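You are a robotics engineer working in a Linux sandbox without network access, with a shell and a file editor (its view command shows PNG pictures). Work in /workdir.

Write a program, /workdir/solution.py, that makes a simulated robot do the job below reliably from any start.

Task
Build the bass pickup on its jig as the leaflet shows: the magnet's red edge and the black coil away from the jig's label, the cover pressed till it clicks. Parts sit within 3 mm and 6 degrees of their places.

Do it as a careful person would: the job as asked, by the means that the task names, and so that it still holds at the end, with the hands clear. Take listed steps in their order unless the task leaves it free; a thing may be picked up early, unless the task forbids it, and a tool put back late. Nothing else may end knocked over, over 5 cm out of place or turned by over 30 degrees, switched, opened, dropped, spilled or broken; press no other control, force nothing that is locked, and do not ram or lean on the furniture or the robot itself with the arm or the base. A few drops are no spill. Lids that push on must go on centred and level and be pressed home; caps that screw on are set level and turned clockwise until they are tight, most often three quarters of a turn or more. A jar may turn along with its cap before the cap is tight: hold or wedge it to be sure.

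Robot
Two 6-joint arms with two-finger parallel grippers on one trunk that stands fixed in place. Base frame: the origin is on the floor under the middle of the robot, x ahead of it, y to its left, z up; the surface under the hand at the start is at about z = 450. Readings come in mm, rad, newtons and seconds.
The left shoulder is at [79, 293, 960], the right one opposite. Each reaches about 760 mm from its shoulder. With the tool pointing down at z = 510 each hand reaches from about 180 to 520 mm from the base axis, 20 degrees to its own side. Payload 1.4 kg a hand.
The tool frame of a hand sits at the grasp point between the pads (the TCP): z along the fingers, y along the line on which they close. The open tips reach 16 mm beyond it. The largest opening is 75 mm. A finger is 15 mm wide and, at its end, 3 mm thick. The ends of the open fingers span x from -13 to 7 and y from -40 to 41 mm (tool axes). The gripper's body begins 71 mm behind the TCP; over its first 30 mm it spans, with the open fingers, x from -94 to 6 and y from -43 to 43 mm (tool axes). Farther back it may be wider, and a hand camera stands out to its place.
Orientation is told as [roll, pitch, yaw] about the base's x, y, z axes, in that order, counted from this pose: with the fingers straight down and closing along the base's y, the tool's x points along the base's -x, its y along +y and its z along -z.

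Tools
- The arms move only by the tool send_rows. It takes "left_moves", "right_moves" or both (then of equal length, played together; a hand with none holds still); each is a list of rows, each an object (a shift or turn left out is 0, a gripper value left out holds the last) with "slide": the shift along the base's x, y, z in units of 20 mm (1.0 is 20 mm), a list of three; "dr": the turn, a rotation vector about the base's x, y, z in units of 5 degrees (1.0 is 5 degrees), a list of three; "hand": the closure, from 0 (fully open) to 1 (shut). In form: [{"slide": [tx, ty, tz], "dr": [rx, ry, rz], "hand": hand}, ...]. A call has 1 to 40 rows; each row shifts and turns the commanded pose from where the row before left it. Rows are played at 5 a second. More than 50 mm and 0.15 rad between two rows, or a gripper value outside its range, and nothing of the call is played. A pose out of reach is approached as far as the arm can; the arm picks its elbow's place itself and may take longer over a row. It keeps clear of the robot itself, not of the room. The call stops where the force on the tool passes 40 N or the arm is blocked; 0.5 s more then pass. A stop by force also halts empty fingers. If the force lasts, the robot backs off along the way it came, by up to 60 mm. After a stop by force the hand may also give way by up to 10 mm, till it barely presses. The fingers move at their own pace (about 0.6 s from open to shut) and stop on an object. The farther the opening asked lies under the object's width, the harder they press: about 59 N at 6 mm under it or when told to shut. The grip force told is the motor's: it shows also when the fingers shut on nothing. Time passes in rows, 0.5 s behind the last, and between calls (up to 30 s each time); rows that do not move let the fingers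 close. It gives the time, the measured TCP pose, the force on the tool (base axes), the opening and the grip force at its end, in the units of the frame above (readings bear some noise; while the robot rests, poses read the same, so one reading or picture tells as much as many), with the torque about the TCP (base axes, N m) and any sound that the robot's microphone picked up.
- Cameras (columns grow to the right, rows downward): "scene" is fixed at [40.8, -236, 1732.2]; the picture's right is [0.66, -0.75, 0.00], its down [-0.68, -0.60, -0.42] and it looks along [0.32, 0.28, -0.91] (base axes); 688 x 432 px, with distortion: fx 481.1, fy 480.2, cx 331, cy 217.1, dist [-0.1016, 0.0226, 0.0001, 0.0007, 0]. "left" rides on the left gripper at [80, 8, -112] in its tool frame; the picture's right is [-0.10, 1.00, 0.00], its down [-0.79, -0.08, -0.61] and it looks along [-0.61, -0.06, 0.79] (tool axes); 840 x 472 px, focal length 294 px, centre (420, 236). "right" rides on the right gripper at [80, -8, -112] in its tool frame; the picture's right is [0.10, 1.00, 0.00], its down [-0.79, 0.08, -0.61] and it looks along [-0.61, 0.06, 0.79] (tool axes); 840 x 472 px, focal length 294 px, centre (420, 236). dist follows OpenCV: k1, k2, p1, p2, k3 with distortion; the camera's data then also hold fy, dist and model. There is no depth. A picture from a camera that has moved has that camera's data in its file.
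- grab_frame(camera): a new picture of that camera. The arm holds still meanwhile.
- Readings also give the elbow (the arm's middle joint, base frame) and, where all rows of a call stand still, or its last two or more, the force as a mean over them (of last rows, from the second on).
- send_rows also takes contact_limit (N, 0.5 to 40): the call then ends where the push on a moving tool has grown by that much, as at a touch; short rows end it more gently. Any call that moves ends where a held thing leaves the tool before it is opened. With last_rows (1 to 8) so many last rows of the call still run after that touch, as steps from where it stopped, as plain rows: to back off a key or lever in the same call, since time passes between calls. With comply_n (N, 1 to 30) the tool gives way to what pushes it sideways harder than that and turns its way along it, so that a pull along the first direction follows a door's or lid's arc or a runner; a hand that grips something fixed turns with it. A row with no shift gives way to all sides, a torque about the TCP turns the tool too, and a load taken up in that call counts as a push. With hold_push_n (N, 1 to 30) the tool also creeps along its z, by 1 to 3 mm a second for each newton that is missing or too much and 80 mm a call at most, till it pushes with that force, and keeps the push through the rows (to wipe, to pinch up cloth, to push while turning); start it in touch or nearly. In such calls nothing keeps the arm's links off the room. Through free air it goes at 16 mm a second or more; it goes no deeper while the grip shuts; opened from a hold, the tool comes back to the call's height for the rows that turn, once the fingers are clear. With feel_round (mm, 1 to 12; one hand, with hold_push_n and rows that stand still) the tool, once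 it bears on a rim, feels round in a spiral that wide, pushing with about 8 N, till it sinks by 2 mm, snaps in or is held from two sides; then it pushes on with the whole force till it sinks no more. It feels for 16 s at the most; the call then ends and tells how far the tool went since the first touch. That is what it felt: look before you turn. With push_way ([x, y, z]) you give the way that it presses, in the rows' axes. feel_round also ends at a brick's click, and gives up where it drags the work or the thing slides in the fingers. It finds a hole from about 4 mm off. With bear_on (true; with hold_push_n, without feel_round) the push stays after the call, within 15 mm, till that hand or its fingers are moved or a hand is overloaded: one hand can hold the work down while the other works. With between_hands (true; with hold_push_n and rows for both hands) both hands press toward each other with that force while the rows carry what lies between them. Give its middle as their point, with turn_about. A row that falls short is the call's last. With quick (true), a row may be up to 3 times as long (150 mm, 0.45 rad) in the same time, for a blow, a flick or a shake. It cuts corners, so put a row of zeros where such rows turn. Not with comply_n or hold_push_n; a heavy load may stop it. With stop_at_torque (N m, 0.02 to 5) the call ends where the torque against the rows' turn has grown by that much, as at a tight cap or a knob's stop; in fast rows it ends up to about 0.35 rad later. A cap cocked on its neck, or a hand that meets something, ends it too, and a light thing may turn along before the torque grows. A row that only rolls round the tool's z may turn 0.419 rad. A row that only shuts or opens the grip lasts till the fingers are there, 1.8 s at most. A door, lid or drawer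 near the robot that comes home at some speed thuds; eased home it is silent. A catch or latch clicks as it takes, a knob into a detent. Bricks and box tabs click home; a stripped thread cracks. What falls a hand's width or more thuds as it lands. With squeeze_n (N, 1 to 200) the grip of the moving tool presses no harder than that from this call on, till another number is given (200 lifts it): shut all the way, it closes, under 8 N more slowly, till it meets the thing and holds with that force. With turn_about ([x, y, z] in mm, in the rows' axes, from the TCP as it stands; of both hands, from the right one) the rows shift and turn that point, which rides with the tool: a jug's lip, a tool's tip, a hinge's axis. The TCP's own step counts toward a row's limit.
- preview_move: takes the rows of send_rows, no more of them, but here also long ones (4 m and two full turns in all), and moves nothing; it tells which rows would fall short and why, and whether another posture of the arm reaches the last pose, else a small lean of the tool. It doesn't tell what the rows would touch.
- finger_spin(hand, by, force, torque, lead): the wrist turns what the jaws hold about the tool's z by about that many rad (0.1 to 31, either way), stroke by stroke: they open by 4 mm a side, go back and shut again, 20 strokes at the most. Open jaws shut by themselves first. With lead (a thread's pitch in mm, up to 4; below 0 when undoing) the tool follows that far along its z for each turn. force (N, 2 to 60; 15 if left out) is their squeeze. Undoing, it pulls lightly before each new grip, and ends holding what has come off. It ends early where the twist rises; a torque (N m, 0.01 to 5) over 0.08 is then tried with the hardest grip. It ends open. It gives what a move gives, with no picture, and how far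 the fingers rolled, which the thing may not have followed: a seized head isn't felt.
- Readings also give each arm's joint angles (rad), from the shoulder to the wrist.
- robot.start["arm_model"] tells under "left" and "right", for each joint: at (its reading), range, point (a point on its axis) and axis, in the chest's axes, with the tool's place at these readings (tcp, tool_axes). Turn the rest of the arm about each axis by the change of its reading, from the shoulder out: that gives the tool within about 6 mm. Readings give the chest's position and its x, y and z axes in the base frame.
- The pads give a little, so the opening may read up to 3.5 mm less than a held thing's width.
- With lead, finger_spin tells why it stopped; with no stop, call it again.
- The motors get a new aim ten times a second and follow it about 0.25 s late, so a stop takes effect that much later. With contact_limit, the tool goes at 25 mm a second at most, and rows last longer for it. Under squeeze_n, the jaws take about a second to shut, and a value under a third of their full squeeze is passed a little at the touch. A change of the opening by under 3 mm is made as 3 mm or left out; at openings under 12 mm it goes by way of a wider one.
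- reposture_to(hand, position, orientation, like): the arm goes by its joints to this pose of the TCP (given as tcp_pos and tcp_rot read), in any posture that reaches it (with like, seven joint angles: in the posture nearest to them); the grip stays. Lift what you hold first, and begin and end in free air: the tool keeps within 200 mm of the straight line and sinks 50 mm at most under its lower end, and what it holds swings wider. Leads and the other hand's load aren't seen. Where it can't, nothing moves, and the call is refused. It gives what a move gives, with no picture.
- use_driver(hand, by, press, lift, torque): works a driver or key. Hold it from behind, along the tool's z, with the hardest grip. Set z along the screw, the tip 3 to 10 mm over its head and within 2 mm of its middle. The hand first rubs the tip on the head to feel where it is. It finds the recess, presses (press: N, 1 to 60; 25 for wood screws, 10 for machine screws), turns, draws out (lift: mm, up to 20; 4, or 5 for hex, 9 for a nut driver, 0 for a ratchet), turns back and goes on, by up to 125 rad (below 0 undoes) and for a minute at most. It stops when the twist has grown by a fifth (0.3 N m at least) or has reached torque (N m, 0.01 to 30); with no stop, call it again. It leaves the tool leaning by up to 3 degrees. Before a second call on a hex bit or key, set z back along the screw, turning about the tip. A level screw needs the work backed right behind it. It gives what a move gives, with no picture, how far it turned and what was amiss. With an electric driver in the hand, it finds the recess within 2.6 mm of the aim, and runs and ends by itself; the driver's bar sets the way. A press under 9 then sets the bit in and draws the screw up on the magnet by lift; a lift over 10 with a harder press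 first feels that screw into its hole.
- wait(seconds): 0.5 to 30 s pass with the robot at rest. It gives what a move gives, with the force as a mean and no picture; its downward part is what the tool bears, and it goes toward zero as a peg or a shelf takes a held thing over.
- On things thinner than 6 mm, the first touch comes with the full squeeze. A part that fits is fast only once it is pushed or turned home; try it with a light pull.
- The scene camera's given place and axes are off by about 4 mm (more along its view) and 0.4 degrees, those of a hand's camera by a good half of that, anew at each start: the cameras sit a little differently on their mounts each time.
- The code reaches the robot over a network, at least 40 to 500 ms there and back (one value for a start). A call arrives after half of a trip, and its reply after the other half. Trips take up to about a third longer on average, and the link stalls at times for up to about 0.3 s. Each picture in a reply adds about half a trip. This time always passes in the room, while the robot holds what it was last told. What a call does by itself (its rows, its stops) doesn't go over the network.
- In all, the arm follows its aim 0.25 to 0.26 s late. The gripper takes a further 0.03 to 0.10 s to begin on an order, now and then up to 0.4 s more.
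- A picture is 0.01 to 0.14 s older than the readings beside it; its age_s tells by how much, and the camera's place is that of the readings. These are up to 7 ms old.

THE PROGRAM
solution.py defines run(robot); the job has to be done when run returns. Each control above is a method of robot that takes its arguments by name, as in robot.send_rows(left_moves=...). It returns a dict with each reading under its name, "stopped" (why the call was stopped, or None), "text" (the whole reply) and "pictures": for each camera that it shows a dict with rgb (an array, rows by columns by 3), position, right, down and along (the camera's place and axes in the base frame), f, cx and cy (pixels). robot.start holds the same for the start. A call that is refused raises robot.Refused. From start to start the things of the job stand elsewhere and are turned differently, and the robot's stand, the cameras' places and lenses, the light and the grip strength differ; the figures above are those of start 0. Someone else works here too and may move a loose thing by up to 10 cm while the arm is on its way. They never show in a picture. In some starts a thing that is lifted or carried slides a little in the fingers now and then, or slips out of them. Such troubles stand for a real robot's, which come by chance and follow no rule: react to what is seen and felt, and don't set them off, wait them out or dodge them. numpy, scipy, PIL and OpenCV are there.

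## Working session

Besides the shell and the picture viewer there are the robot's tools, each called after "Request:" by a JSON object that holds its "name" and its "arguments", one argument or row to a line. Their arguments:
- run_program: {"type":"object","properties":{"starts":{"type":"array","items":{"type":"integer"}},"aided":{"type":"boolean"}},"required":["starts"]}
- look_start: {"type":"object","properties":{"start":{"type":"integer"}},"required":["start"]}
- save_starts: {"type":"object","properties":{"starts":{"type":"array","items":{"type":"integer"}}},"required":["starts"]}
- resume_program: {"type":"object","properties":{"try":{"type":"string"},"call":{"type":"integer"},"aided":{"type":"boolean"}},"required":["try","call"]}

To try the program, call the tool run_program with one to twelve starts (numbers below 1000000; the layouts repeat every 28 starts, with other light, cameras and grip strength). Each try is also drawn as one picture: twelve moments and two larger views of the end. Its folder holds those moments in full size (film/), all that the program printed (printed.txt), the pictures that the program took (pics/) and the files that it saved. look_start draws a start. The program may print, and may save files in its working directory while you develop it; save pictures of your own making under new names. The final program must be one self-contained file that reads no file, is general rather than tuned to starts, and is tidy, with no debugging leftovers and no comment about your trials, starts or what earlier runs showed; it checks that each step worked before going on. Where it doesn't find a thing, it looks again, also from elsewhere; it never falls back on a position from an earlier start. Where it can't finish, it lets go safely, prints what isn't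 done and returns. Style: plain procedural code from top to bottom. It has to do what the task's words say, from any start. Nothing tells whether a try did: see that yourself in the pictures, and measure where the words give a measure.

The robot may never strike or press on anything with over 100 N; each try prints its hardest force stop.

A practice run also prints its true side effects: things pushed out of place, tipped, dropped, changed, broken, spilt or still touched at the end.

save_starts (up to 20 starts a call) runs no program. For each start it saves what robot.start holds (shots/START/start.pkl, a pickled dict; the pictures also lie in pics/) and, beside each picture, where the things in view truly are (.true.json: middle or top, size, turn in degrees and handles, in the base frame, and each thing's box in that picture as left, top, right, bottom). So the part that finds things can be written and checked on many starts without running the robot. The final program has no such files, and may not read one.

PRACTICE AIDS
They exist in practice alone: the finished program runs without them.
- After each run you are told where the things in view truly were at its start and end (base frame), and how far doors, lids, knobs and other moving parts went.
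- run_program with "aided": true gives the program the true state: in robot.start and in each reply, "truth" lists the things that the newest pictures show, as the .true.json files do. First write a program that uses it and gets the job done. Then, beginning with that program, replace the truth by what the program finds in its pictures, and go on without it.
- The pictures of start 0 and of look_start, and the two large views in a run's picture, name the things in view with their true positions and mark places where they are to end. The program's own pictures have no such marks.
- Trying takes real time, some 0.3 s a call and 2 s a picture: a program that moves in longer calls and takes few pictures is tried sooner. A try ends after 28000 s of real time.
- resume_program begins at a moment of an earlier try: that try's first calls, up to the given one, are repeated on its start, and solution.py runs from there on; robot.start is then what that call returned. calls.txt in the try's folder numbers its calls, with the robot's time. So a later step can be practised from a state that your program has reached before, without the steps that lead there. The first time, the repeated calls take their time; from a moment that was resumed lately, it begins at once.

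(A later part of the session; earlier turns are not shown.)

```bash
cd /workdir && cat src/c_shapes.py src/d_vision.py
```

```text
# ---------------------------------------------------------------- shapes
# Edges are rows of a point and a direction, boxes rows of two corners,
# posts rows of x, y, foot, top and radius.

def line(start, end, step=3.0):
    start, end = np.array(start, float), np.array(end, float)
    count = max(2, int(norm(end - start) / step))
    share = (np.arange(count)[:, None] + 1) / (count + 1)
    return np.hstack([start + share * (end - start), np.tile((end - start) / norm(end - start), (count, 1))])


def arc(x, y, z, radius, first=0.0, last=2 * np.pi, step=2.2):
    count = max(2, int(radius * (last - first) / step + 2.5))
    angle = first + (np.arange(count) + 0.5) / count * (last - first)
    c, s = np.cos(angle), np.sin(angle)
    return np.c_[x + radius * c, y + radius * s, np.full(count, z), -s, c, np.zeros(count)]


def outline(half_x, half_y, z, corner=0.0, x=0.0, y=0.0):
    a, b = half_x - corner, half_y - corner
    edges = [line((x - a, y + s * half_y, z), (x + a, y + s * half_y, z)) for s in (-1, 1)]
    edges += [line((x + s * half_x, y - b, z), (x + s * half_x, y + b, z), 2.0) for s in (-1, 1)]
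    if corner > 2:
        edges += [arc(x + i * a, y + j * b, z, corner, k * np.pi / 2, (k + 1) * np.pi / 2)
                  for k, (i, j) in enumerate(((1, 1), (-1, 1), (-1, -1), (1, -1)))]
    return np.vstack(edges)


def block_edges(half_x, half_y, foot, top, x=0.0, y=0.0):
    uprights = [line((x + i * half_x, y + j * half_y, foot), (x + i * half_x, y + j * half_y, top))
                for i in (-1, 1) for j in (-1, 1) if top - foot > 5]
    return np.vstack([outline(half_x, half_y, z, 0, x, y) for z in (foot, top)] + uprights)


def box(half_x, half_y, foot, top, x=0.0, y=0.0):
    return [x - half_x, y - half_y, foot, x + half_x, y + half_y, top]


def box_corners(boxes, margin=0.0):
    boxes = np.array(boxes, float) + np.repeat([-margin, margin], 3)
    return boxes[:, [[i, j, k] for i in (0, 3) for j in (1, 4) for k in (2, 5)]]


def shape_of(edges, boxes, posts=()):
    boxes = np.array(boxes, float)
    return {"edges": np.vstack(edges), "boxes": boxes, "posts": list(posts),
            "size": boxes[:, 3:].max(0)}


POLE_RADIUS, POLE_HEIGHT = 4.8, 25.0
POLE_HOLES = (-28.5, -9.5, 9.5, 28.5)
BOTH = (-1, 1)
NO_EDGES = np.zeros((0, 6))

SHAPES = {
    "jig": shape_of(
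        [block_edges(85, 45, 0, 16)] + [arc(i * 76.5, j * 36.5, 17, 3.4) for i in BOTH for j in BOTH],
        [box(85, 45, 0, 16)], [(i * 57, 0, 16, 24, 2) for i in BOTH]),
    "plate": shape_of(
        [block_edges(50, 28, 0, 2.5)] + [block_edges(7, 13, 0, 2.5, x=i * 57) for i in BOTH]
        + [arc(i * 57, 0, 2.5, 2.4) for i in BOTH] + [block_edges(44, 3, 2.5, 10.5, y=j * 21) for j in BOTH],
        [box(50.1, 28, 0, 2.6), box(64, 13, 0, 2.6)] + [box(44, 3, 2.5, 10.5, y=j * 21) for j in BOTH]
        + [box(2.5, 1.5, 2.5, 6, i * 19, j * 9) for i in BOTH for j in BOTH]
        + [box(1.3, 1.3, 2.5, 18, i * 40, j * 12) for i in BOTH for j in BOTH],
        [(i * 40, j * 12, 3.5, 16, 2) for i in BOTH for j in BOTH]),
    "magnet": shape_of([block_edges(36, 6.5, 0, 8), line((-36, 2, 8), (36, 2, 8))], [box(36, 6.5, 0, 8)]),
    "coil": shape_of(
        [outline(45, 11.5, z, 6.5) for z in (0, 12)] + [arc(x, 0, 12, 4.9) for x in POLE_HOLES]
        + [arc(i * 40, 0, 12, 2.2) for i in BOTH],
        [box(45, 5, 0, 12), box(38.5, 11.5, 0, 12), box(43, 9.5, 0, 12)]),
    "pole": shape_of([NO_EDGES], [box(POLE_RADIUS, POLE_RADIUS, 0, POLE_HEIGHT)],
                     [(0, 0, 0, POLE_HEIGHT, POLE_RADIUS)]),
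    "cover": shape_of(
        [outline(50, 28, z, 2) for z in (0, 23)] + [arc(x, j * 12, 23, 5.5) for x in POLE_HOLES for j in BOTH],
        [box(50, 28, 0, 23)]),
    "ring": shape_of(
        [outline(66, 37, z, 4) for z in (0, 11)] + [block_edges(50.5, 28.5, 0, 11)]
        + [arc(i * 57, 0, 11, 2.5) for i in BOTH],
        [box(7.75, 37, 0, 11, x=i * 58.25) for i in BOTH] + [box(66, 4.25, 0, 11, y=j * 32.75) for j in BOTH]),
    "rack": shape_of(
        [outline(68, 34, 12), outline(80, 34, 0)] + [outline(6, 34, 4, x=i * 74) for i in BOTH]
        + [arc(i * 74, 0, 5, 3.2) for i in BOTH] + [arc(x, j * 20, 12, 5.1) for x in (-54, -18, 18, 54) for j in BOTH],
        [box(68, 34, 0, 12), box(80, 34, 0, 4)]),
    "rest": shape_of(
        [block_edges(5, 30, 0, 8, x=i * 30) for i in BOTH] + [outline(25, 6, 4)],
        [box(5, 30, 0, 8, x=i * 30) for i in BOTH] + [box(26, 6, 0, 4)]),
    "leaflet": shape_of([NO_EDGES], [box(5, 400, 0, 330, x=5)]),
}

# How parts are gripped: points between the fingertips, the fingers' heading there, the width, a cost.
GRIPS = {
    "plate": [(x, 0, 4.5, 0, 48, (x / 22) ** 2) for x in (-32, -20, -10, 0, 10, 20, 32)],
    "magnet": [(x, 0, 2, 0, 13, (x / 14) ** 2) for x in (-28, -19, -10, -4, 0, 4, 10, 19, 28)],
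    "coil": [(x, 0, z, 0, 23, (x / 22) ** 2 + z / 10) for x in (-32, -20, -10, 0, 10, 20, 32) for z in (2.5, 7)],
    "pole": [(0, 0, 14.5, 0, 2 * POLE_RADIUS, 0)],
    "cover": [(x, 0, z, 0, 56, (x / 22) ** 2 + z / 10) for x in (-36, -22, -10, 0, 10, 22, 36) for z in (7, 15)],
    "ring": [(x, j * 32.75, z, 0, 8.5, (x / 22) ** 2 + z / 10)
             for x in (-36, -22, -10, 0, 10, 22, 36) for j in BOTH for z in (2, 6)]
    + [(i * 58.25, y, 2, np.pi / 2, 15.5, 1 + (y / 22) ** 2) for i in BOTH for y in (-14, 0, 14)],
}


# ---------------------------------------------------------------- pictures

FINGER_TIP = 16.0
FINGER_PROFILE = np.array([   # along the tool's z: front edge, back edge, thickness
    [15.9, 5.7, -4.5, 2.9], [0.0, 6.0, -18.6, 5.5], [-14.0, 6.0, -33.0, 8.3],
    [-30.0, 6.5, -50.0, 14.5], [-48.0, 6.5, -90.0, 22.0], [-66.0, 6.5, -94.0, 24.0]])
VIEW_SPREAD = rad([0.07, 0.08, 0.1, 0.12, 0.12, 0.12])
COARSE, MEDIUM, FINE = 5.6, 2.8, 1.4   # blurs of the edge maps, in pixels


def camera_mount(hand):
    return ARMS[hand]["mount"] @ twist_pose(ARMS[hand]["errors"][12:18])


def place_view(view):
    hand = view["hand"]
    view["joints"] = view["q"] + joint_error(hand, view["q"]) + view["bias"]
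    view["tool"] = tool_at(hand, view["joints"])
    view["pose"] = view["tool"] @ camera_mount(hand)


def make_view(hand, picture):
    """A picture with the camera's pose and a mask of the pixels that the gripper leaves free."""
    arm = ARMS[hand]
    view = {"hand": hand, "q": arm["q"], "bias": arm["bias"], "opening": arm["opening"], "f": picture["f"],
            "centre": np.array([picture["cx"], picture["cy"]]) - 0.5, "rgb": picture["rgb"], "image": picture["rgb"]}
    place_view(view)
    z, front, back, thickness = FINGER_PROFILE.T
    hulls = [[(x, j * y, depth) for x, y, depth in ((8, 26, -66), (7, 43, -71), (-40, 45, -90), (30, 22, -110))
              for j in BOTH]]
    hulls += [[(x[k], j * (view["opening"] / 2 + out * thickness[k]), z[k])
               for k in (n, n + 1) for x in (front, back) for out in (0, 1)]
              for n in range(len(z) - 1) for j in BOTH]
    covered = np.zeros(view["rgb"].shape[:2], np.uint8)
    for hull in hulls:
        pixels = project(view, carry(view["tool"], hull))
        cv2.fillConvexPoly(covered, cv2.convexHull(np.round(pixels).astype(np.int32)), 1)
    view["free"] = cv2.dilate(covered, np.ones((5, 5))) == 0
    view["free"][[0, 1, -2, -1]] = view["free"][:, [0, 1, -2, -1]] = False
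    return view


def project(view, points):
    local = (points - view["pose"][:3, 3]) @ view["pose"][:3, :3]
    return local[..., :2] / np.maximum(local[..., 2:], 1.0) * view["f"] + view["centre"]


def sample(image, pixels, *more):
    """Nearest pixels of an image; those outside give its border."""
    columns = np.clip(pixels[..., 0] + 0.5, 0, image.shape[1] - 1).astype(int)
    rows = np.clip(pixels[..., 1] + 0.5, 0, image.shape[0] - 1).astype(int)
    return image[(rows, columns) + more]


def behind_boxes(points, eye, boxes, margin):
    """Which points are hidden from the eye by boxes that are grown by the margin."""
    way = 1 / (eye - points + 1e-9)[:, None]
    first = (boxes[:, :3] - margin - points[:, None]) * way
    second = (boxes[:, 3:] + margin - points[:, None]) * way
    enter, leave = np.minimum(first, second).max(2), np.maximum(first, second).min(2)
    return (leave > np.maximum(enter, 0)).any(1)


def facing_edges(shape, eye):
    """The shape's edges and the contours of its posts, as seen from a point of its frame."""
    edges = [shape["edges"]]
    for x, y, foot, top, radius in shape["posts"]:
        toward = np.arctan2(eye[1] - y, eye[0] - x)
        wide = np.arccos(min(radius / np.hypot(eye[0] - x, eye[1] - y), 1))
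        for angle in (toward - wide, toward + wide):
            spot = x + radius * np.cos(angle), y + radius * np.sin(angle)
            edges.append(line(spot + (foot + 1,), spot + (top - 1,), 1.5))
        if radius == POLE_RADIUS:
            for z, inward, open_end in ((foot, 1, eye[2] < foot), (top, -1, eye[2] > top)):
                edges.append(arc(x, y, z, radius - 0.9) if open_end else
                             arc(x, y, z + 0.6 * inward, radius - 0.2, toward - wide, toward + wide))
            return np.vstack(edges)
    edges = np.vstack(edges)
    return edges[~behind_boxes(edges[:, :3], eye, shape["boxes"], -0.03)]


def in_sight(view, points, but=None):
    """Which points are in the picture and hidden by nothing that is known."""
    clear = sample(view["free"], project(view, points))
    for thing in THINGS.values():
        if thing is not but and clear.any():
            inward = inv(thing["pose"])
            clear[clear] = ~behind_boxes(carry(inward, points[clear]), carry(inward, view["pose"][:3, 3]),
                                         thing["shape"]["boxes"], 0.3)
    return clear


def visible_edges(view, thing):
    edges = facing_edges(thing["shape"], carry(inv(thing["pose"]), view["pose"][:3, 3]))
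    return edges[in_sight(view, carry(thing["pose"], edges[:, :3]), thing)]


def edge_geometry(view, pose, edges):
    """Pixels and normals of edge points, and how far they move across for a twist of the pose."""
    relative = inv(view["pose"]) @ pose
    points, ways = carry(relative, edges[:, :3]), edges[:, 3:] @ relative[:3, :3].T
    rays = points[:, :2] / points[:, 2:]
    along = ways[:, :2] - rays * ways[:, 2:]
    normals = along[:, ::-1] * [-1, 1] / (norm(along, axis=1)[:, None] + 1e-9)
    slope = np.c_[normals, -(normals * rays).sum(1)] * view["f"] / points[:, 2:] @ relative[:3, :3]
    return rays * view["f"] + view["centre"], normals, np.c_[slope, np.cross(edges[:, :3], slope)]


def nearest_edges(image, pixels, normals, reach):
    """Distance along each normal to the picture's edge, and the edge's contrast."""
    steps = np.arange(-reach - 1.5, reach + 1.6, 0.5)
    spots = pixels[:, None] + steps[:, None] * normals[:, None]
    profile = 0
    for aside in (-1, 0, 1):
        at = (spots + aside * normals[:, None, ::-1] * [1, -1]).astype(np.float32)
        profile = profile + cv2.remap(image, at[..., 0], at[..., 1], cv2.INTER_CUBIC) / 3
    change = norm((profile[:, 4:] - profile[:, :-4]).reshape(len(pixels), len(steps) - 4, -1), axis=2)
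    before, middle, after = change[:, :-2], change[:, 1:-1], change[:, 2:]
    peaks = np.where((middle >= after) & (middle > before), middle, 0)
    best = (np.sqrt(peaks) * np.exp(-(steps[3:-3] / reach) ** 2)).argmax(1)
    a, b, c = (part[np.arange(len(pixels)), best] for part in (before, middle, after))
    fine = 0.25 * np.clip((a - c) / (a - 2 * b + c - 1e-9), -1, 1)
    return steps[3:-3][best] + fine, peaks[np.arange(len(pixels)), best]


def edge_equations(view, pose, edges, reach):
    """Linear equations that would bring the edges onto those of the picture."""
    pixels, normals, slopes = edge_geometry(view, pose, edges)
    offsets, contrast = nearest_edges(view["image"], pixels, normals, reach)
    return slopes, offsets, contrast ** 2 / (contrast ** 2 + 20 ** 2)


def normal_equations(equations, twist, reach):
    slopes, offsets, weights = equations
    scale = max(0.45, reach / 3.5)
    weights = weights / (1 + ((offsets - slopes @ twist) / scale) ** 2) ** 2 / (3 * scale) ** 2
    return (slopes.T * weights) @ slopes, slopes.T @ (weights * offsets)


def camera_twists(view, pose):
    """How a thing at this pose seems to move with each joint, the camera's mount and the arm's root."""
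    inward = inv(pose)
    _, points, axes = arm_chain(view["hand"], view["joints"])
    points, axes = carry(inward, points), axes @ inward[:3, :3].T
    return (-np.c_[np.cross(points, axes), axes].T, -twist_map(inward @ view["pose"]),
            -twist_map(inward @ arm_root(view["hand"])))


def finger_edges(opening):
    """The contours of the open fingers' ends that the camera sees, in the tool frame."""
    z, front, back, thickness = FINGER_PROFILE[:3].T
    edges = []
    for j in BOTH:
        inner, outer = j * opening / 2, j * (opening / 2 + thickness)
        edges += [line((front[k], outer[k], z[k]), (front[k + 1], outer[k + 1], z[k + 1]), 1.5) for k in (0, 1)]
        edges.append(line((front[0], inner, z[0]), (front[0], outer[0], z[0]), 0.3))
        edges.append(line((back[0], inner, z[0]), (back[1], inner, z[1]), 1.5))
    return np.vstack(edges)


def adjust(views, things, reaches, calibrate=False, looseness=1.0):
    """Fits the poses of things and views, and if asked both arms' errors, to the pictures' edges."""
    for reach in reaches:
        arms = list(ARMS.values())
        known = [np.diag((ERROR_SPREAD * (1 if calibrate else 1e-4)) ** -2.0) for _ in arms]
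        known += [np.diag((VIEW_SPREAD * looseness) ** -2.0) for _ in views]
        known += [inv(thing["spread"]) for thing in things]
        away = np.concatenate([(arm["errors"] - USUAL_ERRORS) * calibrate for arm in arms]
                              + [view["bias"] for view in views]
                              + [pose_twist(inv(thing["prior"]) @ thing["pose"]) for thing in things])
        pairs = []
        for v, view in enumerate(views):
            errors = 24 * list(ARMS).index(view["hand"]) + np.arange(24)
            load = gravity_load(view["hand"], view["q"])
            if calibrate and view["opening"] > 60:
                pairs.append((edge_equations(view, view["tool"], finger_edges(view["opening"]), reach + 2),
                              errors[12:18], camera_twists(view, view["tool"])[1]))
            for t, thing in enumerate(things):
                edges = visible_edges(view, thing)
                if len(edges) > 12:
                    joints, mount, root = camera_twists(view, thing["pose"])
                    columns = np.r_[errors, 48 + 6 * v + np.arange(6), 48 + 6 * (len(views) + t) + np.arange(6)]
                    pairs.append((edge_equations(view, thing["pose"], edges, reach), columns,
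                                  np.hstack([joints, joints * load, mount, root, joints, np.eye(6)])))
        prior, step = block_diag(*known), 0 * away
        for _ in range(4):
            matrix, vector = prior.copy(), -prior @ away
            for equations, columns, chain in pairs:
                part, pull = normal_equations(equations, chain @ step[columns], reach)
                matrix[np.ix_(columns, columns)] += chain.T @ part @ chain
                vector[columns] += chain.T @ pull
            step = np.linalg.solve(matrix, vector)
        for arm, change in zip(arms, step[:48].reshape(2, 24)):
            arm["errors"] = arm["errors"] + change * calibrate
        changes = step[48:].reshape(-1, 6)
        for view, change in zip(views, changes):
            view["bias"] = view["bias"] + change
            place_view(view)
        for thing, change in zip(things, changes[len(views):]):
            thing["pose"] = thing["pose"] @ twist_pose(change)


def edge_maps(view):
    """For each blur, how near each spot lies to an edge of each of eight directions, from 0 to 255."""
    if "maps" not in view:
        logs = cv2.GaussianBlur(np.log(view["rgb"] + np.float32(25)), (0, 0), 0.8)
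        across, down = cv2.Sobel(logs, -1, 1, 0, scale=0.125), cv2.Sobel(logs, -1, 0, 1, scale=0.125)
        a, b = (cv2.transform(square, np.ones((1, 3))) for square in (across ** 2 - down ** 2, 2 * across * down))
        slope, angle = np.sqrt(np.hypot(a, b)), np.arctan2(b, a) / 2
        rows, columns = np.indices(slope.shape, np.float32)
        beside = [cv2.remap(slope, columns + s * np.cos(angle), rows + s * np.sin(angle), cv2.INTER_LINEAR)
                  for s in (-1, 1, -3, 3)]
        power = np.maximum(slope - np.minimum(*beside[2:]), 0) ** 2
        strength = 255 * power / (power + 0.02 ** 2) * (view["free"] & (slope >= np.maximum(*beside[:2])))
        ridge = strength > 1
        apart = abs((angle[ridge, None] / np.pi * 8 - np.arange(8, dtype=np.float32) + 4) % 8 - 4)
        shares = strength[ridge, None] * np.clip(1.6 - 1.25 * apart, 0, 1)
        view["maps"], view["edges"] = {}, strength.astype(np.uint8)
        for blur in (COARSE, MEDIUM, FINE):
            cells = np.zeros([int(size / blur) + 1 for size in slope.shape] + [8], np.float32)
            np.add.at(cells, tuple(((index[ridge] + 0.5) / blur).astype(int) for index in (rows, columns)), shares)
            view["maps"][blur] = np.minimum(cv2.GaussianBlur(cells, (0, 0), 0.95) * (2.6 / blur), 255).astype(np.uint8)
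    return view["maps"]


def edge_support(view, poses, edges, blur):
    """For each of many poses, the sum of the picture's support for the edge points, each from 0 to 1."""
    if len(poses) > 1000:
        return np.hstack([edge_support(view, half, edges, blur) for half in np.array_split(poses, 2)])
    relative = (inv(view["pose"]) @ poses)[:, :3].transpose(1, 0, 2).astype(np.float32)
    edges = edges.T.astype(np.float32)
    points, ways = relative[..., :3] @ edges[:3] + relative[..., 3:], relative[..., :3] @ edges[3:]
    rays = points[:2] / points[2]
    along = ways[:2] - rays * ways[2]
    bins = (np.arctan2(along[0], -along[1]) * (8 / np.pi) + 8.5).astype(np.int8) % 8
    cells = rays * (view["f"] / blur) + np.float32((view["centre"] + 0.5) / blur - 0.5)[:, None, None]
    return sample(edge_maps(view)[blur], cells.transpose(1, 2, 0), bins).sum(1) / 255


def search(views, thing, covariance, blurs=(COARSE, MEDIUM, FINE), count=2500, keep=40):
    """Random search for the thing's pose. Gives the best twist and the share of edges it explains."""
    seen = [(view, visible_edges(view, thing)) for view in views]
    seen = [(view, edges[::1 + len(edges) * len(seen) // 300]) for view, edges in seen if len(edges) > 12]
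    if not seen:
        return np.zeros(6), 0.0
    slopes = np.vstack([edge_geometry(view, thing["pose"], edges)[2] for view, edges in seen])
    stiffness = inv(covariance)
    twists = RNG.normal(size=(count, 6)) @ np.linalg.cholesky(covariance).T
    twists[0] = 0
    for blur in np.repeat(blurs, 3):
        poses = thing["pose"] @ twist_pose(twists)
        scores = sum(edge_support(view, poses, edges, blur) for view, edges in seen) / len(slopes)
        order = np.argsort(0.003 * (twists @ stiffness * twists).sum(1) - scores)[:keep]
        best = twists[order]
        scatter = np.linalg.cholesky(inv(slopes.T @ slopes / len(slopes) * 4 / blur ** 2 + 6 * stiffness))
        twists = np.vstack([best, np.repeat(best, 15, 0) + RNG.normal(size=(15 * len(best), 6)) @ scatter.T])
    return best[0], scores[order[0]]


def align_view(view, thing, looseness):
    """Corrects the view's pose by a search for a thing whose place is known."""
    joints = camera_twists(view, thing["pose"])[0]
    twist, score = search([view], thing, (joints * (VIEW_SPREAD * looseness) ** 2) @ joints.T)
    if score > 0.35:
        view["bias"] = view["bias"] + np.linalg.solve(joints, twist)
        place_view(view)
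```

```bash
cd /workdir && cat src/e_find.py
```

```text
# ---------------------------------------------------------------- finding things

CELL = 2.0
GRID = np.stack(np.meshgrid(np.arange(150, 790, CELL), np.arange(-340, 428, CELL), [BENCH_Z],
                            indexing="ij"), -1)[:, :, 0]
ON_BENCH = spread([10, 10, 0.2], [0.1, 0.1, 10])
PROPPED = spread(10, 10)
STANDING = spread([5, 5, 0.3], [0.2, 0.2, 0.01])
FALLEN = spread(4, [10, 10, 0.01])
ON_GUIDES = spread([0.6, 0.6, 3], [2, 2, 0.7])
KNOWN = spread(0.25, 0.15)

CREAM, BLACK, WOOD, RED = (0.55, 0.5, 0.3), (-0.9, -0.9, -0.85), (0.4, 0.15, -0.25), (0.3, -1.0, -1.0)
COIL_HOLES = [(4, 4, x, 0, BLACK) for x in POLE_HOLES]
LOOKS = {   # kind of shape, heights of the face that is looked for, its patches (half sizes, middle, tone)
    "rack": ("rack", (12,), [(76, 34, 0, 0, WOOD)]
             + [(4, 4, x, j * 20, BLACK) for x in (-54, -18, 18, 54) for j in BOTH]),
    "cover": ("cover", (23,), [(50, 28, 0, 0, BLACK)]),
    "ring": ("ring", (11,), [(66, 37, 0, 0, CREAM), (50, 28, 0, 0, (0, 0, 0))]),
    "cream coil": ("coil", (12,), [(44, 11, 0, 0, CREAM)] + COIL_HOLES),
    "black coil": ("coil", (12,), [(44, 11, 0, 0, BLACK)]),
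    "magnet": ("magnet", (8,), [(36, 6.5, 0, 0, BLACK), (36, 2.5, 0, 4.5, RED)]),
    "plate": ("plate", (11, 15, 19), [(44, 3, 0, j * 21, WOOD) for j in BOTH]),
    "rest": ("rest", (7,), [(5, 30, i * 30, 0, WOOD) for i in BOTH] + [(25, 6, 0, 0, WOOD)]),
}


def add_thing(name, kind, pose, freedom=ON_BENCH):
    """Notes a thing; its freedom is the covariance of the ways in which it can lie otherwise."""
    THINGS[name] = {"name": name, "kind": kind, "shape": SHAPES[kind], "pose": pose, "prior": pose,
                    "spread": freedom, "freedom": freedom, "loose": kind in GRIPS}
    return THINGS[name]


def settle(thing):
    thing.update(prior=thing["pose"], spread=KNOWN)


def tones(view, colours):
    """Colours of the picture as logarithms, counted from the colour of the bench."""
    if "bench" not in view:
        pixels = project(view, GRID[40:220:4, 60:320:4].reshape(-1, 3))
        seen = sample(view["rgb"], pixels)[sample(view["free"], pixels)]
        view["bench"] = np.median(seen if len(seen) else view["rgb"].reshape(-1, 3), axis=0).astype(np.float32)
    return np.log((colours + np.float32(10)) / (view["bench"] + 10))


def smooth(view):
    return cv2.GaussianBlur(view["rgb"], (0, 0), 0.7)


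def tones_at(view, points):
    return tones(view, sample(smooth(view), project(view, points)))


def blueness(view):
    return np.clip((cv2.transform(tones(view, smooth(view)), np.array([[-1, 0, 1]])) - 0.3) / 0.25, 0, 1)


def label_in_front(views, jig):
    """Whether the jig's face at -y is less blue in its middle than toward its ends, unless it cannot be seen."""
    along = np.arange(-78, 79, 3.0)
    points = carry(jig["pose"], np.c_[along, np.full(len(along), -45), np.full(len(along), 7.5)])
    paler = []
    for view in views:
        eye = carry(inv(jig["pose"]), view["pose"][:3, 3])
        if eye[1] + 45 < -0.25 * norm(eye) and in_sight(view, points, jig).mean() > 0.7:
            blue = tones_at(view, points) @ [-1, 0, 1]
            paler.append(np.median(blue[abs(along) > 42]) - np.median(blue[abs(along) < 33]))
    return len(paler) < 2 or np.median(paler) > 0.15


def find_jig(views):
    """Finds the blue jig and calibrates both arms on its outline. The label ends up at the jig's -y."""
    votes, looks = 0, 1
    for view in views:
        pixels = project(view, GRID + 16 * UP)
        votes = votes + sample(blueness(view) * view["free"], pixels)
        looks = looks + sample(view["free"], pixels)
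    count, labels, stats, _ = cv2.connectedComponentsWithStats((votes / looks > 0.4).astype(np.uint8))
    if count < 2 or stats[1:, 4].max() * CELL ** 2 < 7000:
        return False
    spots = GRID[labels == 1 + stats[1:, 4].argmax()][:, :2]
    long_way = np.linalg.eigh(np.cov(spots.T))[1][:, 1]
    pose = on_bench(*spots.mean(0), np.arctan2(long_way[1], long_way[0]) % np.pi - np.pi)
    jig = add_thing("jig", "jig", pose, spread([30, 30, 0.1], [0.05, 0.05, 10]))
    jig["shape"] = shape_of([outline(85, 45, 14)], [box(1, 1, 0, 1)])
    for view in views:
        view["image"] = (100 * cv2.GaussianBlur(blueness(view), (0, 0), 1.5)).astype(np.uint8)
    adjust(views, [jig], (50, 50, 35, 25, 15, 10), calibrate=True)
    for view in views:
        view["image"] = view["rgb"]
    jig["shape"] = SHAPES["jig"]
    for looseness in (8, 3):
        for view in views:
            align_view(view, jig, looseness)
        adjust(views, [jig], (3, 2.5, 2), calibrate=True, looseness=looseness / 2)
    if not label_in_front(views, jig):
        jig["pose"] = jig["prior"] = jig["pose"] @ spin(2, np.pi)
    return True


def cell_of(points):
    """The column and row in the grid of cells."""
    return (points - GRID[0, 0])[..., 1::-1] / CELL


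def footprint(thing, margin):
    """Which cells lie under the thing."""
    covered = np.zeros(GRID.shape[:2], np.uint8)
    for corners in box_corners(thing["shape"]["boxes"], margin):
        hull = cv2.convexHull(np.round(16 * cell_of(carry(thing["pose"], corners))).astype(np.int32))
        cv2.fillConvexPoly(covered, hull, 1, shift=4)
    return covered > 0


def from_above(view, image, height):
    """An image of the view, laid onto the cells at this height over the bench."""
    lens = np.array([[view["f"], 0, view["centre"][0]], [0, view["f"], view["centre"][1]], [0, 0, 1]])
    cells = np.c_[[0, CELL, 0, 0], [CELL, 0, 0, 0], np.r_[GRID[0, 0] + height * UP, 1]]
    return cv2.warpPerspective(image, lens @ inv(view["pose"])[:3] @ cells, GRID.shape[1::-1],
                               flags=cv2.INTER_LINEAR | cv2.WARP_INVERSE_MAP)


def view_weights(view, height):
    """How much the view tells about each cell: the nearer the more, and nothing where it is hidden."""
    x, y, z = view["pose"][:3, 3]
    away = (GRID[:, :1, 0] - x) ** 2 + (GRID[:1, :, 1] - y) ** 2 + (z - BENCH_Z) ** 2
    ahead = (GRID - view["pose"][:3, 3]) @ view["pose"][:3, 2] > 0
    return (from_above(view, view["free"].astype(np.uint8), height) * ahead * (200 ** 2 / away) ** 2).astype(np.float32)


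def bench_mosaic(views, height):
    """The tones at this height over the bench, counted from those of the surroundings."""
    total, weights = 0, 1e-6
    for view in views:
        weight = view_weights(view, height)[..., None]
        total, weights = total + weight * tones(view, from_above(view, smooth(view), height)), weights + weight
    mosaic = total / weights
    bench = cv2.medianBlur(np.clip(mosaic * 200 + 128, 0, 255).astype(np.uint8), 101)
    return ((mosaic - (bench - 128.0) / 200) * (weights > 0.005)).astype(np.float32)


def likely_places(mosaic, patches):
    """The places and turns at which the patches match the mosaic best, with their scores."""
    half = np.abs(np.array([patch[:4] for patch in patches])).reshape(-1, 2, 2).sum(1).max(0) + 7
    cells = int(norm(half) / CELL) + 1
    offsets = CELL * np.stack(np.mgrid[-cells:cells + 1, -cells:cells + 1], -1)
    colour_only = 0.75 * (patches[0][4] == WOOD)
    mosaic = mosaic - colour_only * mosaic.mean(2, keepdims=True)
    size = mosaic.shape[:2]
    spectrum = fft.rfft2(np.roll(np.dstack([mosaic, (mosaic ** 2).sum(2)]), (cells, cells), (0, 1)).transpose(2, 0, 1))
    best, turns = np.zeros(size), np.zeros(size)
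    for turn in rad(np.arange(0, 360 if patches[-1][4] == RED else 180, 5)):
        local = offsets @ spin(2, turn)[:2, :2]
        template = np.zeros((4,) + local.shape[:2], np.float32)
        for half_x, half_y, x, y, tone in patches:
            share = np.clip(([half_x, half_y] - abs(local - [x, y])) / CELL + 0.5, 0, 1).prod(2)
            template[:3] += share * (np.reshape(tone, (3, 1, 1)) - template[:3])
        template -= colour_only * template[:3].mean(0)
        template[3] = (abs(local) < half).all(2)
        product = spectrum * fft.rfft2(template, size).conj()
        match, energy, own = fft.irfft2(product[:3].sum(0)), fft.irfft2(product[3]), (template[:3] ** 2).sum()
        score = match / np.sqrt(own * (np.maximum(energy, 0) + 0.15 * own))
        turns[score > best] = turn
        best = np.maximum(best, score)
    peaks = np.argwhere((best == cv2.dilate(best, np.ones((11, 11)))) & (best > 0.35))
    return [(best[i, j], *GRID[i, j, :2], turns[i, j]) for i, j in peaks]


def best_views(views, thing, count):
    """The views that show most of the thing, and from nearest."""
    worth = [len(visible_edges(view, thing)) / norm(view["pose"][:3, 3] - thing["pose"][:3, 3]) ** 2
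             for view in views]
    return [views[k] for k in np.argsort(worth)[::-1][:count] if worth[k] > 0]


def find_part(name, views):
    """Looks for a large thing by its colours, then checks and refines it by its edges."""
    kind, heights, patches = LOOKS[name]
    taken = np.any([footprint(thing, 3) for thing in THINGS.values() if thing["kind"] != "pole"], axis=0)
    places = [place + (height - heights[0],) for height in heights
              for place in likely_places(bench_mosaic(views, height) * ~taken[..., None], patches)]
    guesses = []
    for match, x, y, turn, lift in sorted(places, reverse=True)[:4]:
        if match > max(places)[0] - 0.15:
            guesses.append((0.5 * match, on_bench(x, y, turn), ON_BENCH, spread([3, 3, 0.2], [0.1, 0.1, 3]), 1200))
            guesses.append((0.5 * match - 0.06, on_bench(x, y, turn, lift), PROPPED, spread([3, 3, 4], [4, 4, 3]), 1200))
    if name in JOB["let_go"]:
        pose = JOB["let_go"][name]
        floor = support_height(carry(pose, SHAPES[kind]["edges"][:, :3]))
        guesses += [(0.25, on_bench(*pose[:2, 3], heading(pose), height), PROPPED, spread([12, 12, 5], [12, 9, 12]), 20000)
                    for height in {floor.max(), floor.mean()}]
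    results = []
    for bonus, pose, freedom, range_, count in guesses:
        thing = add_thing(name, kind, pose, freedom)
        if count > 1200:
            thing["pose"] = pose @ twist_pose(search(best_views(views, thing, 5), thing, range_, count=count)[0])
        twist, score = search(best_views(views, thing, 5), thing, range_ / (1 + 15 * (count > 1200)), (MEDIUM, FINE), 1200)
        results.append((score + bonus, score, thing["pose"] @ twist_pose(twist), freedom))
        del THINGS[name]
    results = [result for result in results if result[1] > 0.45]
    if results:
        _, score, pose, freedom = max(results, key=lambda result: result[0])
        add_thing(name, kind, pose, freedom)["score"] = score


def like_steel(views, point):
    """Whether the views show the point neither black nor coloured."""
    colours = np.reshape([tones_at(view, point) for view in views], (-1, 3))
    return len(views) > 1 and np.median(colours) > -0.7 and np.median(np.ptp(colours, axis=1)) < 0.3


def find_at_place(views, step):
    """Looks for a part on the guides of its step, or seated there."""
    results = []
    for height in np.arange(0.5, step["entry"], 3):
        thing = add_thing(step["name"], step["kind"], THINGS[step["on"]]["pose"] @ shift(*step["at"] + height * UP))
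        chosen = best_views(views, thing, 6)
        twist, score = search(chosen, thing, spread([0.4, 0.4, 0.8], [1.5, 1.5, 0.5]), (MEDIUM, FINE), 300, 15)
        pose = thing["pose"] @ twist_pose(twist)
        if height + twist[2] > -2.5 and (step["kind"] != "pole" or like_steel(chosen, carry(pose, POLE_HEIGHT * UP))):
            results.append((score, pose))
        trace2(step, score, pose, len(results))
        del THINGS[step["name"]]
    score, pose = max(results, key=lambda result: result[0], default=(0, None))
    if score > 0.45:
        add_thing(step["name"], step["kind"], pose, ON_GUIDES)["score"] = score


def find_leaflet(mosaic):
    """The foot of the leaflet is the long straight edge behind the jig where the bench turns white."""
    rise = cv2.Sobel(mosaic.mean(2), -1, 0, 1, ksize=5)
    x, y = THINGS["jig"]["pose"][:2, 3]
    along = np.arange(-150, 150, 4.0)
    feet = []
    for turn in rad(np.arange(-15, 15.1, 0.5)):
        for foot in np.arange(x + 130, GRID[-1, 0, 0], CELL):
            cells = cell_of(np.c_[foot - along * np.tan(turn), y + along, along])
            feet.append((np.percentile(sample(rise, cells), 30), foot, turn))
    strength, foot, turn = max(feet)
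    if strength > 1.5:
        settle(add_thing("leaflet", "leaflet", on_bench(foot - 8, y, turn) @ spin(1, rad(22))))


def stray_edges(view):
    """How dense the edges lie that no known thing accounts for."""
    edge_maps(view)
    edges = view["edges"] / np.float32(255)
    known = np.zeros(edges.shape, np.uint8)
    for thing in THINGS.values():
        points = visible_edges(view, thing)
        for start, end in zip(*(project(view, carry(thing["pose"], points[:, :3] + s * 2 * points[:, 3:])) for s in BOTH)):
            cv2.line(known, start.round().astype(int).tolist(), end.round().astype(int).tolist(), 1, 4)
    return cv2.GaussianBlur(edges * (edges > 0.4) * (known == 0), (0, 0), 3)


def support_height(spots):
    """The top of the known things at these spots of the bench, counted from the bench."""
    heights = np.zeros(len(spots))
    for thing in [thing for thing in THINGS.values() if thing["kind"] not in ("pole", "leaflet")]:
        local = carry(inv(thing["pose"]), spots)[:, None, :2]
        boxes = thing["shape"]["boxes"]
        over = ((local > boxes[:, :2]) & (local < boxes[:, 3:5])).all(2)
        heights = np.maximum(heights, (over * (boxes[:, 5] + thing["pose"][2, 3] - BENCH_Z)).max(1))
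    return heights


def fit_pole(views, spot, fallen):
    """The best standing or fallen pole near a spot: its score, pose and freedom."""
    x, y, floor = spot[0], spot[1], support_height(spot[None])[0]
    poses = [on_bench(x, y, 0, floor)]
    if fallen:
        poses = [on_bench(x, y, turn, floor + POLE_RADIUS + 12.5 * np.sin(slope)) @ spin(1, np.pi / 2 - slope)
                 @ shift(z=-12.5) for turn in rad(np.arange(0, 360, 20)) for slope in rad([0, 22]) if slope or turn < 3]
    pole = {"shape": SHAPES["pole"], "pose": poses[0]}
    views = best_views(views, pole, 7)
    if fallen:
        rough = [search(views, dict(pole, pose=pose), spread([3, 3, 3], 1), (MEDIUM,), 40, 4)[1] for pose in poses]
        pole["pose"] = poses[int(np.argmax(rough))]
    for share in (0.6, 0.25):
        twist, score = search(views, pole, (FALLEN if fallen else STANDING) * share ** 2, (MEDIUM, FINE), 200, 12)
        pole["pose"] = pole["pose"] @ twist_pose(twist)
    middle = carry(pole["pose"], [0, 0, 12.5])
    if not like_steel(views, middle):
        score = 0.0
    score -= 0.08 * fallen + 0.12 * sum(norm(middle - miss) < 8 for miss in JOB["misses"])
    return score, pole["pose"], FALLEN if fallen else STANDING


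def stray_votes(views, height):
    """How well the views agree, for each cell at this height, on edges that belong to nothing known."""
    weights = [np.sqrt(view_weights(view, height)) for view in views]
    votes = sum(weight * from_above(view, np.minimum(stray_edges(view), 0.15), height)
                for view, weight in zip(views, weights)) / (sum(weights) + 0.3)
    votes = cv2.GaussianBlur(votes, (0, 0), 1)
    votes -= cv2.morphologyEx(votes, cv2.MORPH_OPEN, np.ones((15, 15)))
    for thing in THINGS.values():
        if thing["kind"] not in ("rack", "rest", "jig"):
            votes[footprint(thing, 2)] = 0
    return votes


def standing_votes(views, cells):
    """How well the views show a standing pole on each of the cells."""
    edges = facing_edges(SHAPES["pole"], np.array([150, 0, 200]))[::2]
    spots = GRID[cells] + support_height(GRID[cells])[:, None] * UP
    total, weights = np.zeros(len(spots)), np.full(len(spots), 0.3)
    for view in views:
        weight = np.sqrt(view_weights(view, 15))[cells]
        seen = weight > 0.15
        toward = view["pose"][:3, 3] - spots[seen]
        poses = spin(2, np.arctan2(toward[:, 1], toward[:, 0]))
        poses[:, :3, 3] = spots[seen]
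        total[seen] += weight[seen] * edge_support(view, poses, edges, FINE) / len(edges)
        weights[seen] += weight[seen]
    votes = np.zeros(GRID.shape[:2])
    votes[cells] = total / weights
    return votes


def best_cells(votes, least, count):
    peaks = np.argwhere((votes == cv2.dilate(votes, np.ones((9, 9)))) & (votes > least))
    return [GRID[i, j] for i, j in sorted(peaks, key=lambda peak: -votes[tuple(peak)])[:count]]


def loose_poles():
    return [thing for thing in THINGS.values() if thing["kind"] == "pole" and thing["loose"]]


def note_poles(fits, least, wanted):
    """Adds the best of the fitted poles until as many as wanted are known."""
    for score, pose, freedom in sorted(fits, key=lambda fit: -fit[0]):
        middle = carry(pose, [0, 0, 12.5])
        apart = [norm(carry(pole["pose"], [0, 0, 12.5]) - middle) for pole in loose_poles()]
        if score > least and len(apart) < wanted and min(apart, default=99) > 9:
            name = next(f"pole {k}" for k in range(1, 99) if f"pole {k}" not in THINGS)
            add_thing(name, "pole", pose, freedom)["score"] = score


def find_poles(views, wanted):
    """Looks for standing poles first, and for fallen ones if some are missing."""
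    cells = stray_votes(views, 23) > 0.012
    wanted += len(loose_poles())
    fits = [fit_pole(views, spot, False) for spot in best_cells(standing_votes(views, cells), 0.1, wanted + 6)]
    note_poles(fits, 0.38, wanted)
    if len(loose_poles()) < wanted:
        spots = best_cells(stray_votes(views, 7), 0.025, 24)
        note_poles(fits + [fit_pole(views, spot, True) for spot in spots], 0.2, wanted)


def map_bench(views):
    """Notes the leaflet and the cells that show bare bench."""
    mosaic = bench_mosaic(views, 0)
    find_leaflet(mosaic)
    bare = (abs(mosaic).max(2) < 0.16) & (mosaic != 0).any(2)
    JOB["bare"] = cv2.morphologyEx(bare.astype(np.uint8), cv2.MORPH_OPEN, np.ones((5, 5))) > 0


def find_everything(views, step):
    """Finds the jig, the fixtures and all parts that are not built in yet. Tells whether there is a jig."""
    for thing in [thing for thing in THINGS.values() if thing["loose"]]:
        del THINGS[thing["name"]]
    if "jig" in THINGS:
        for view in views:
            align_view(view, THINGS["jig"], 3)
        adjust(views, list(THINGS.values()), (3, 2))
        for other in STEPS:
            if other["kind"] == step["kind"] and not done(other) and (other is step or step["kind"] == "pole"):
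                find_at_place(views, other)
    elif not find_jig(views):
        return False
    for name in sorted(LOOKS, key=lambda name: name in JOB["let_go"]):
        if name not in THINGS:
            find_part(name, views)
    adjust(views, list(THINGS.values()), (3, 2, 1.5), calibrate=True)
    map_bench(views)
    find_poles(views, 8 - sum(thing["kind"] == "pole" for thing in THINGS.values()))
    for thing in THINGS.values():
        settle(thing)
    return True
```

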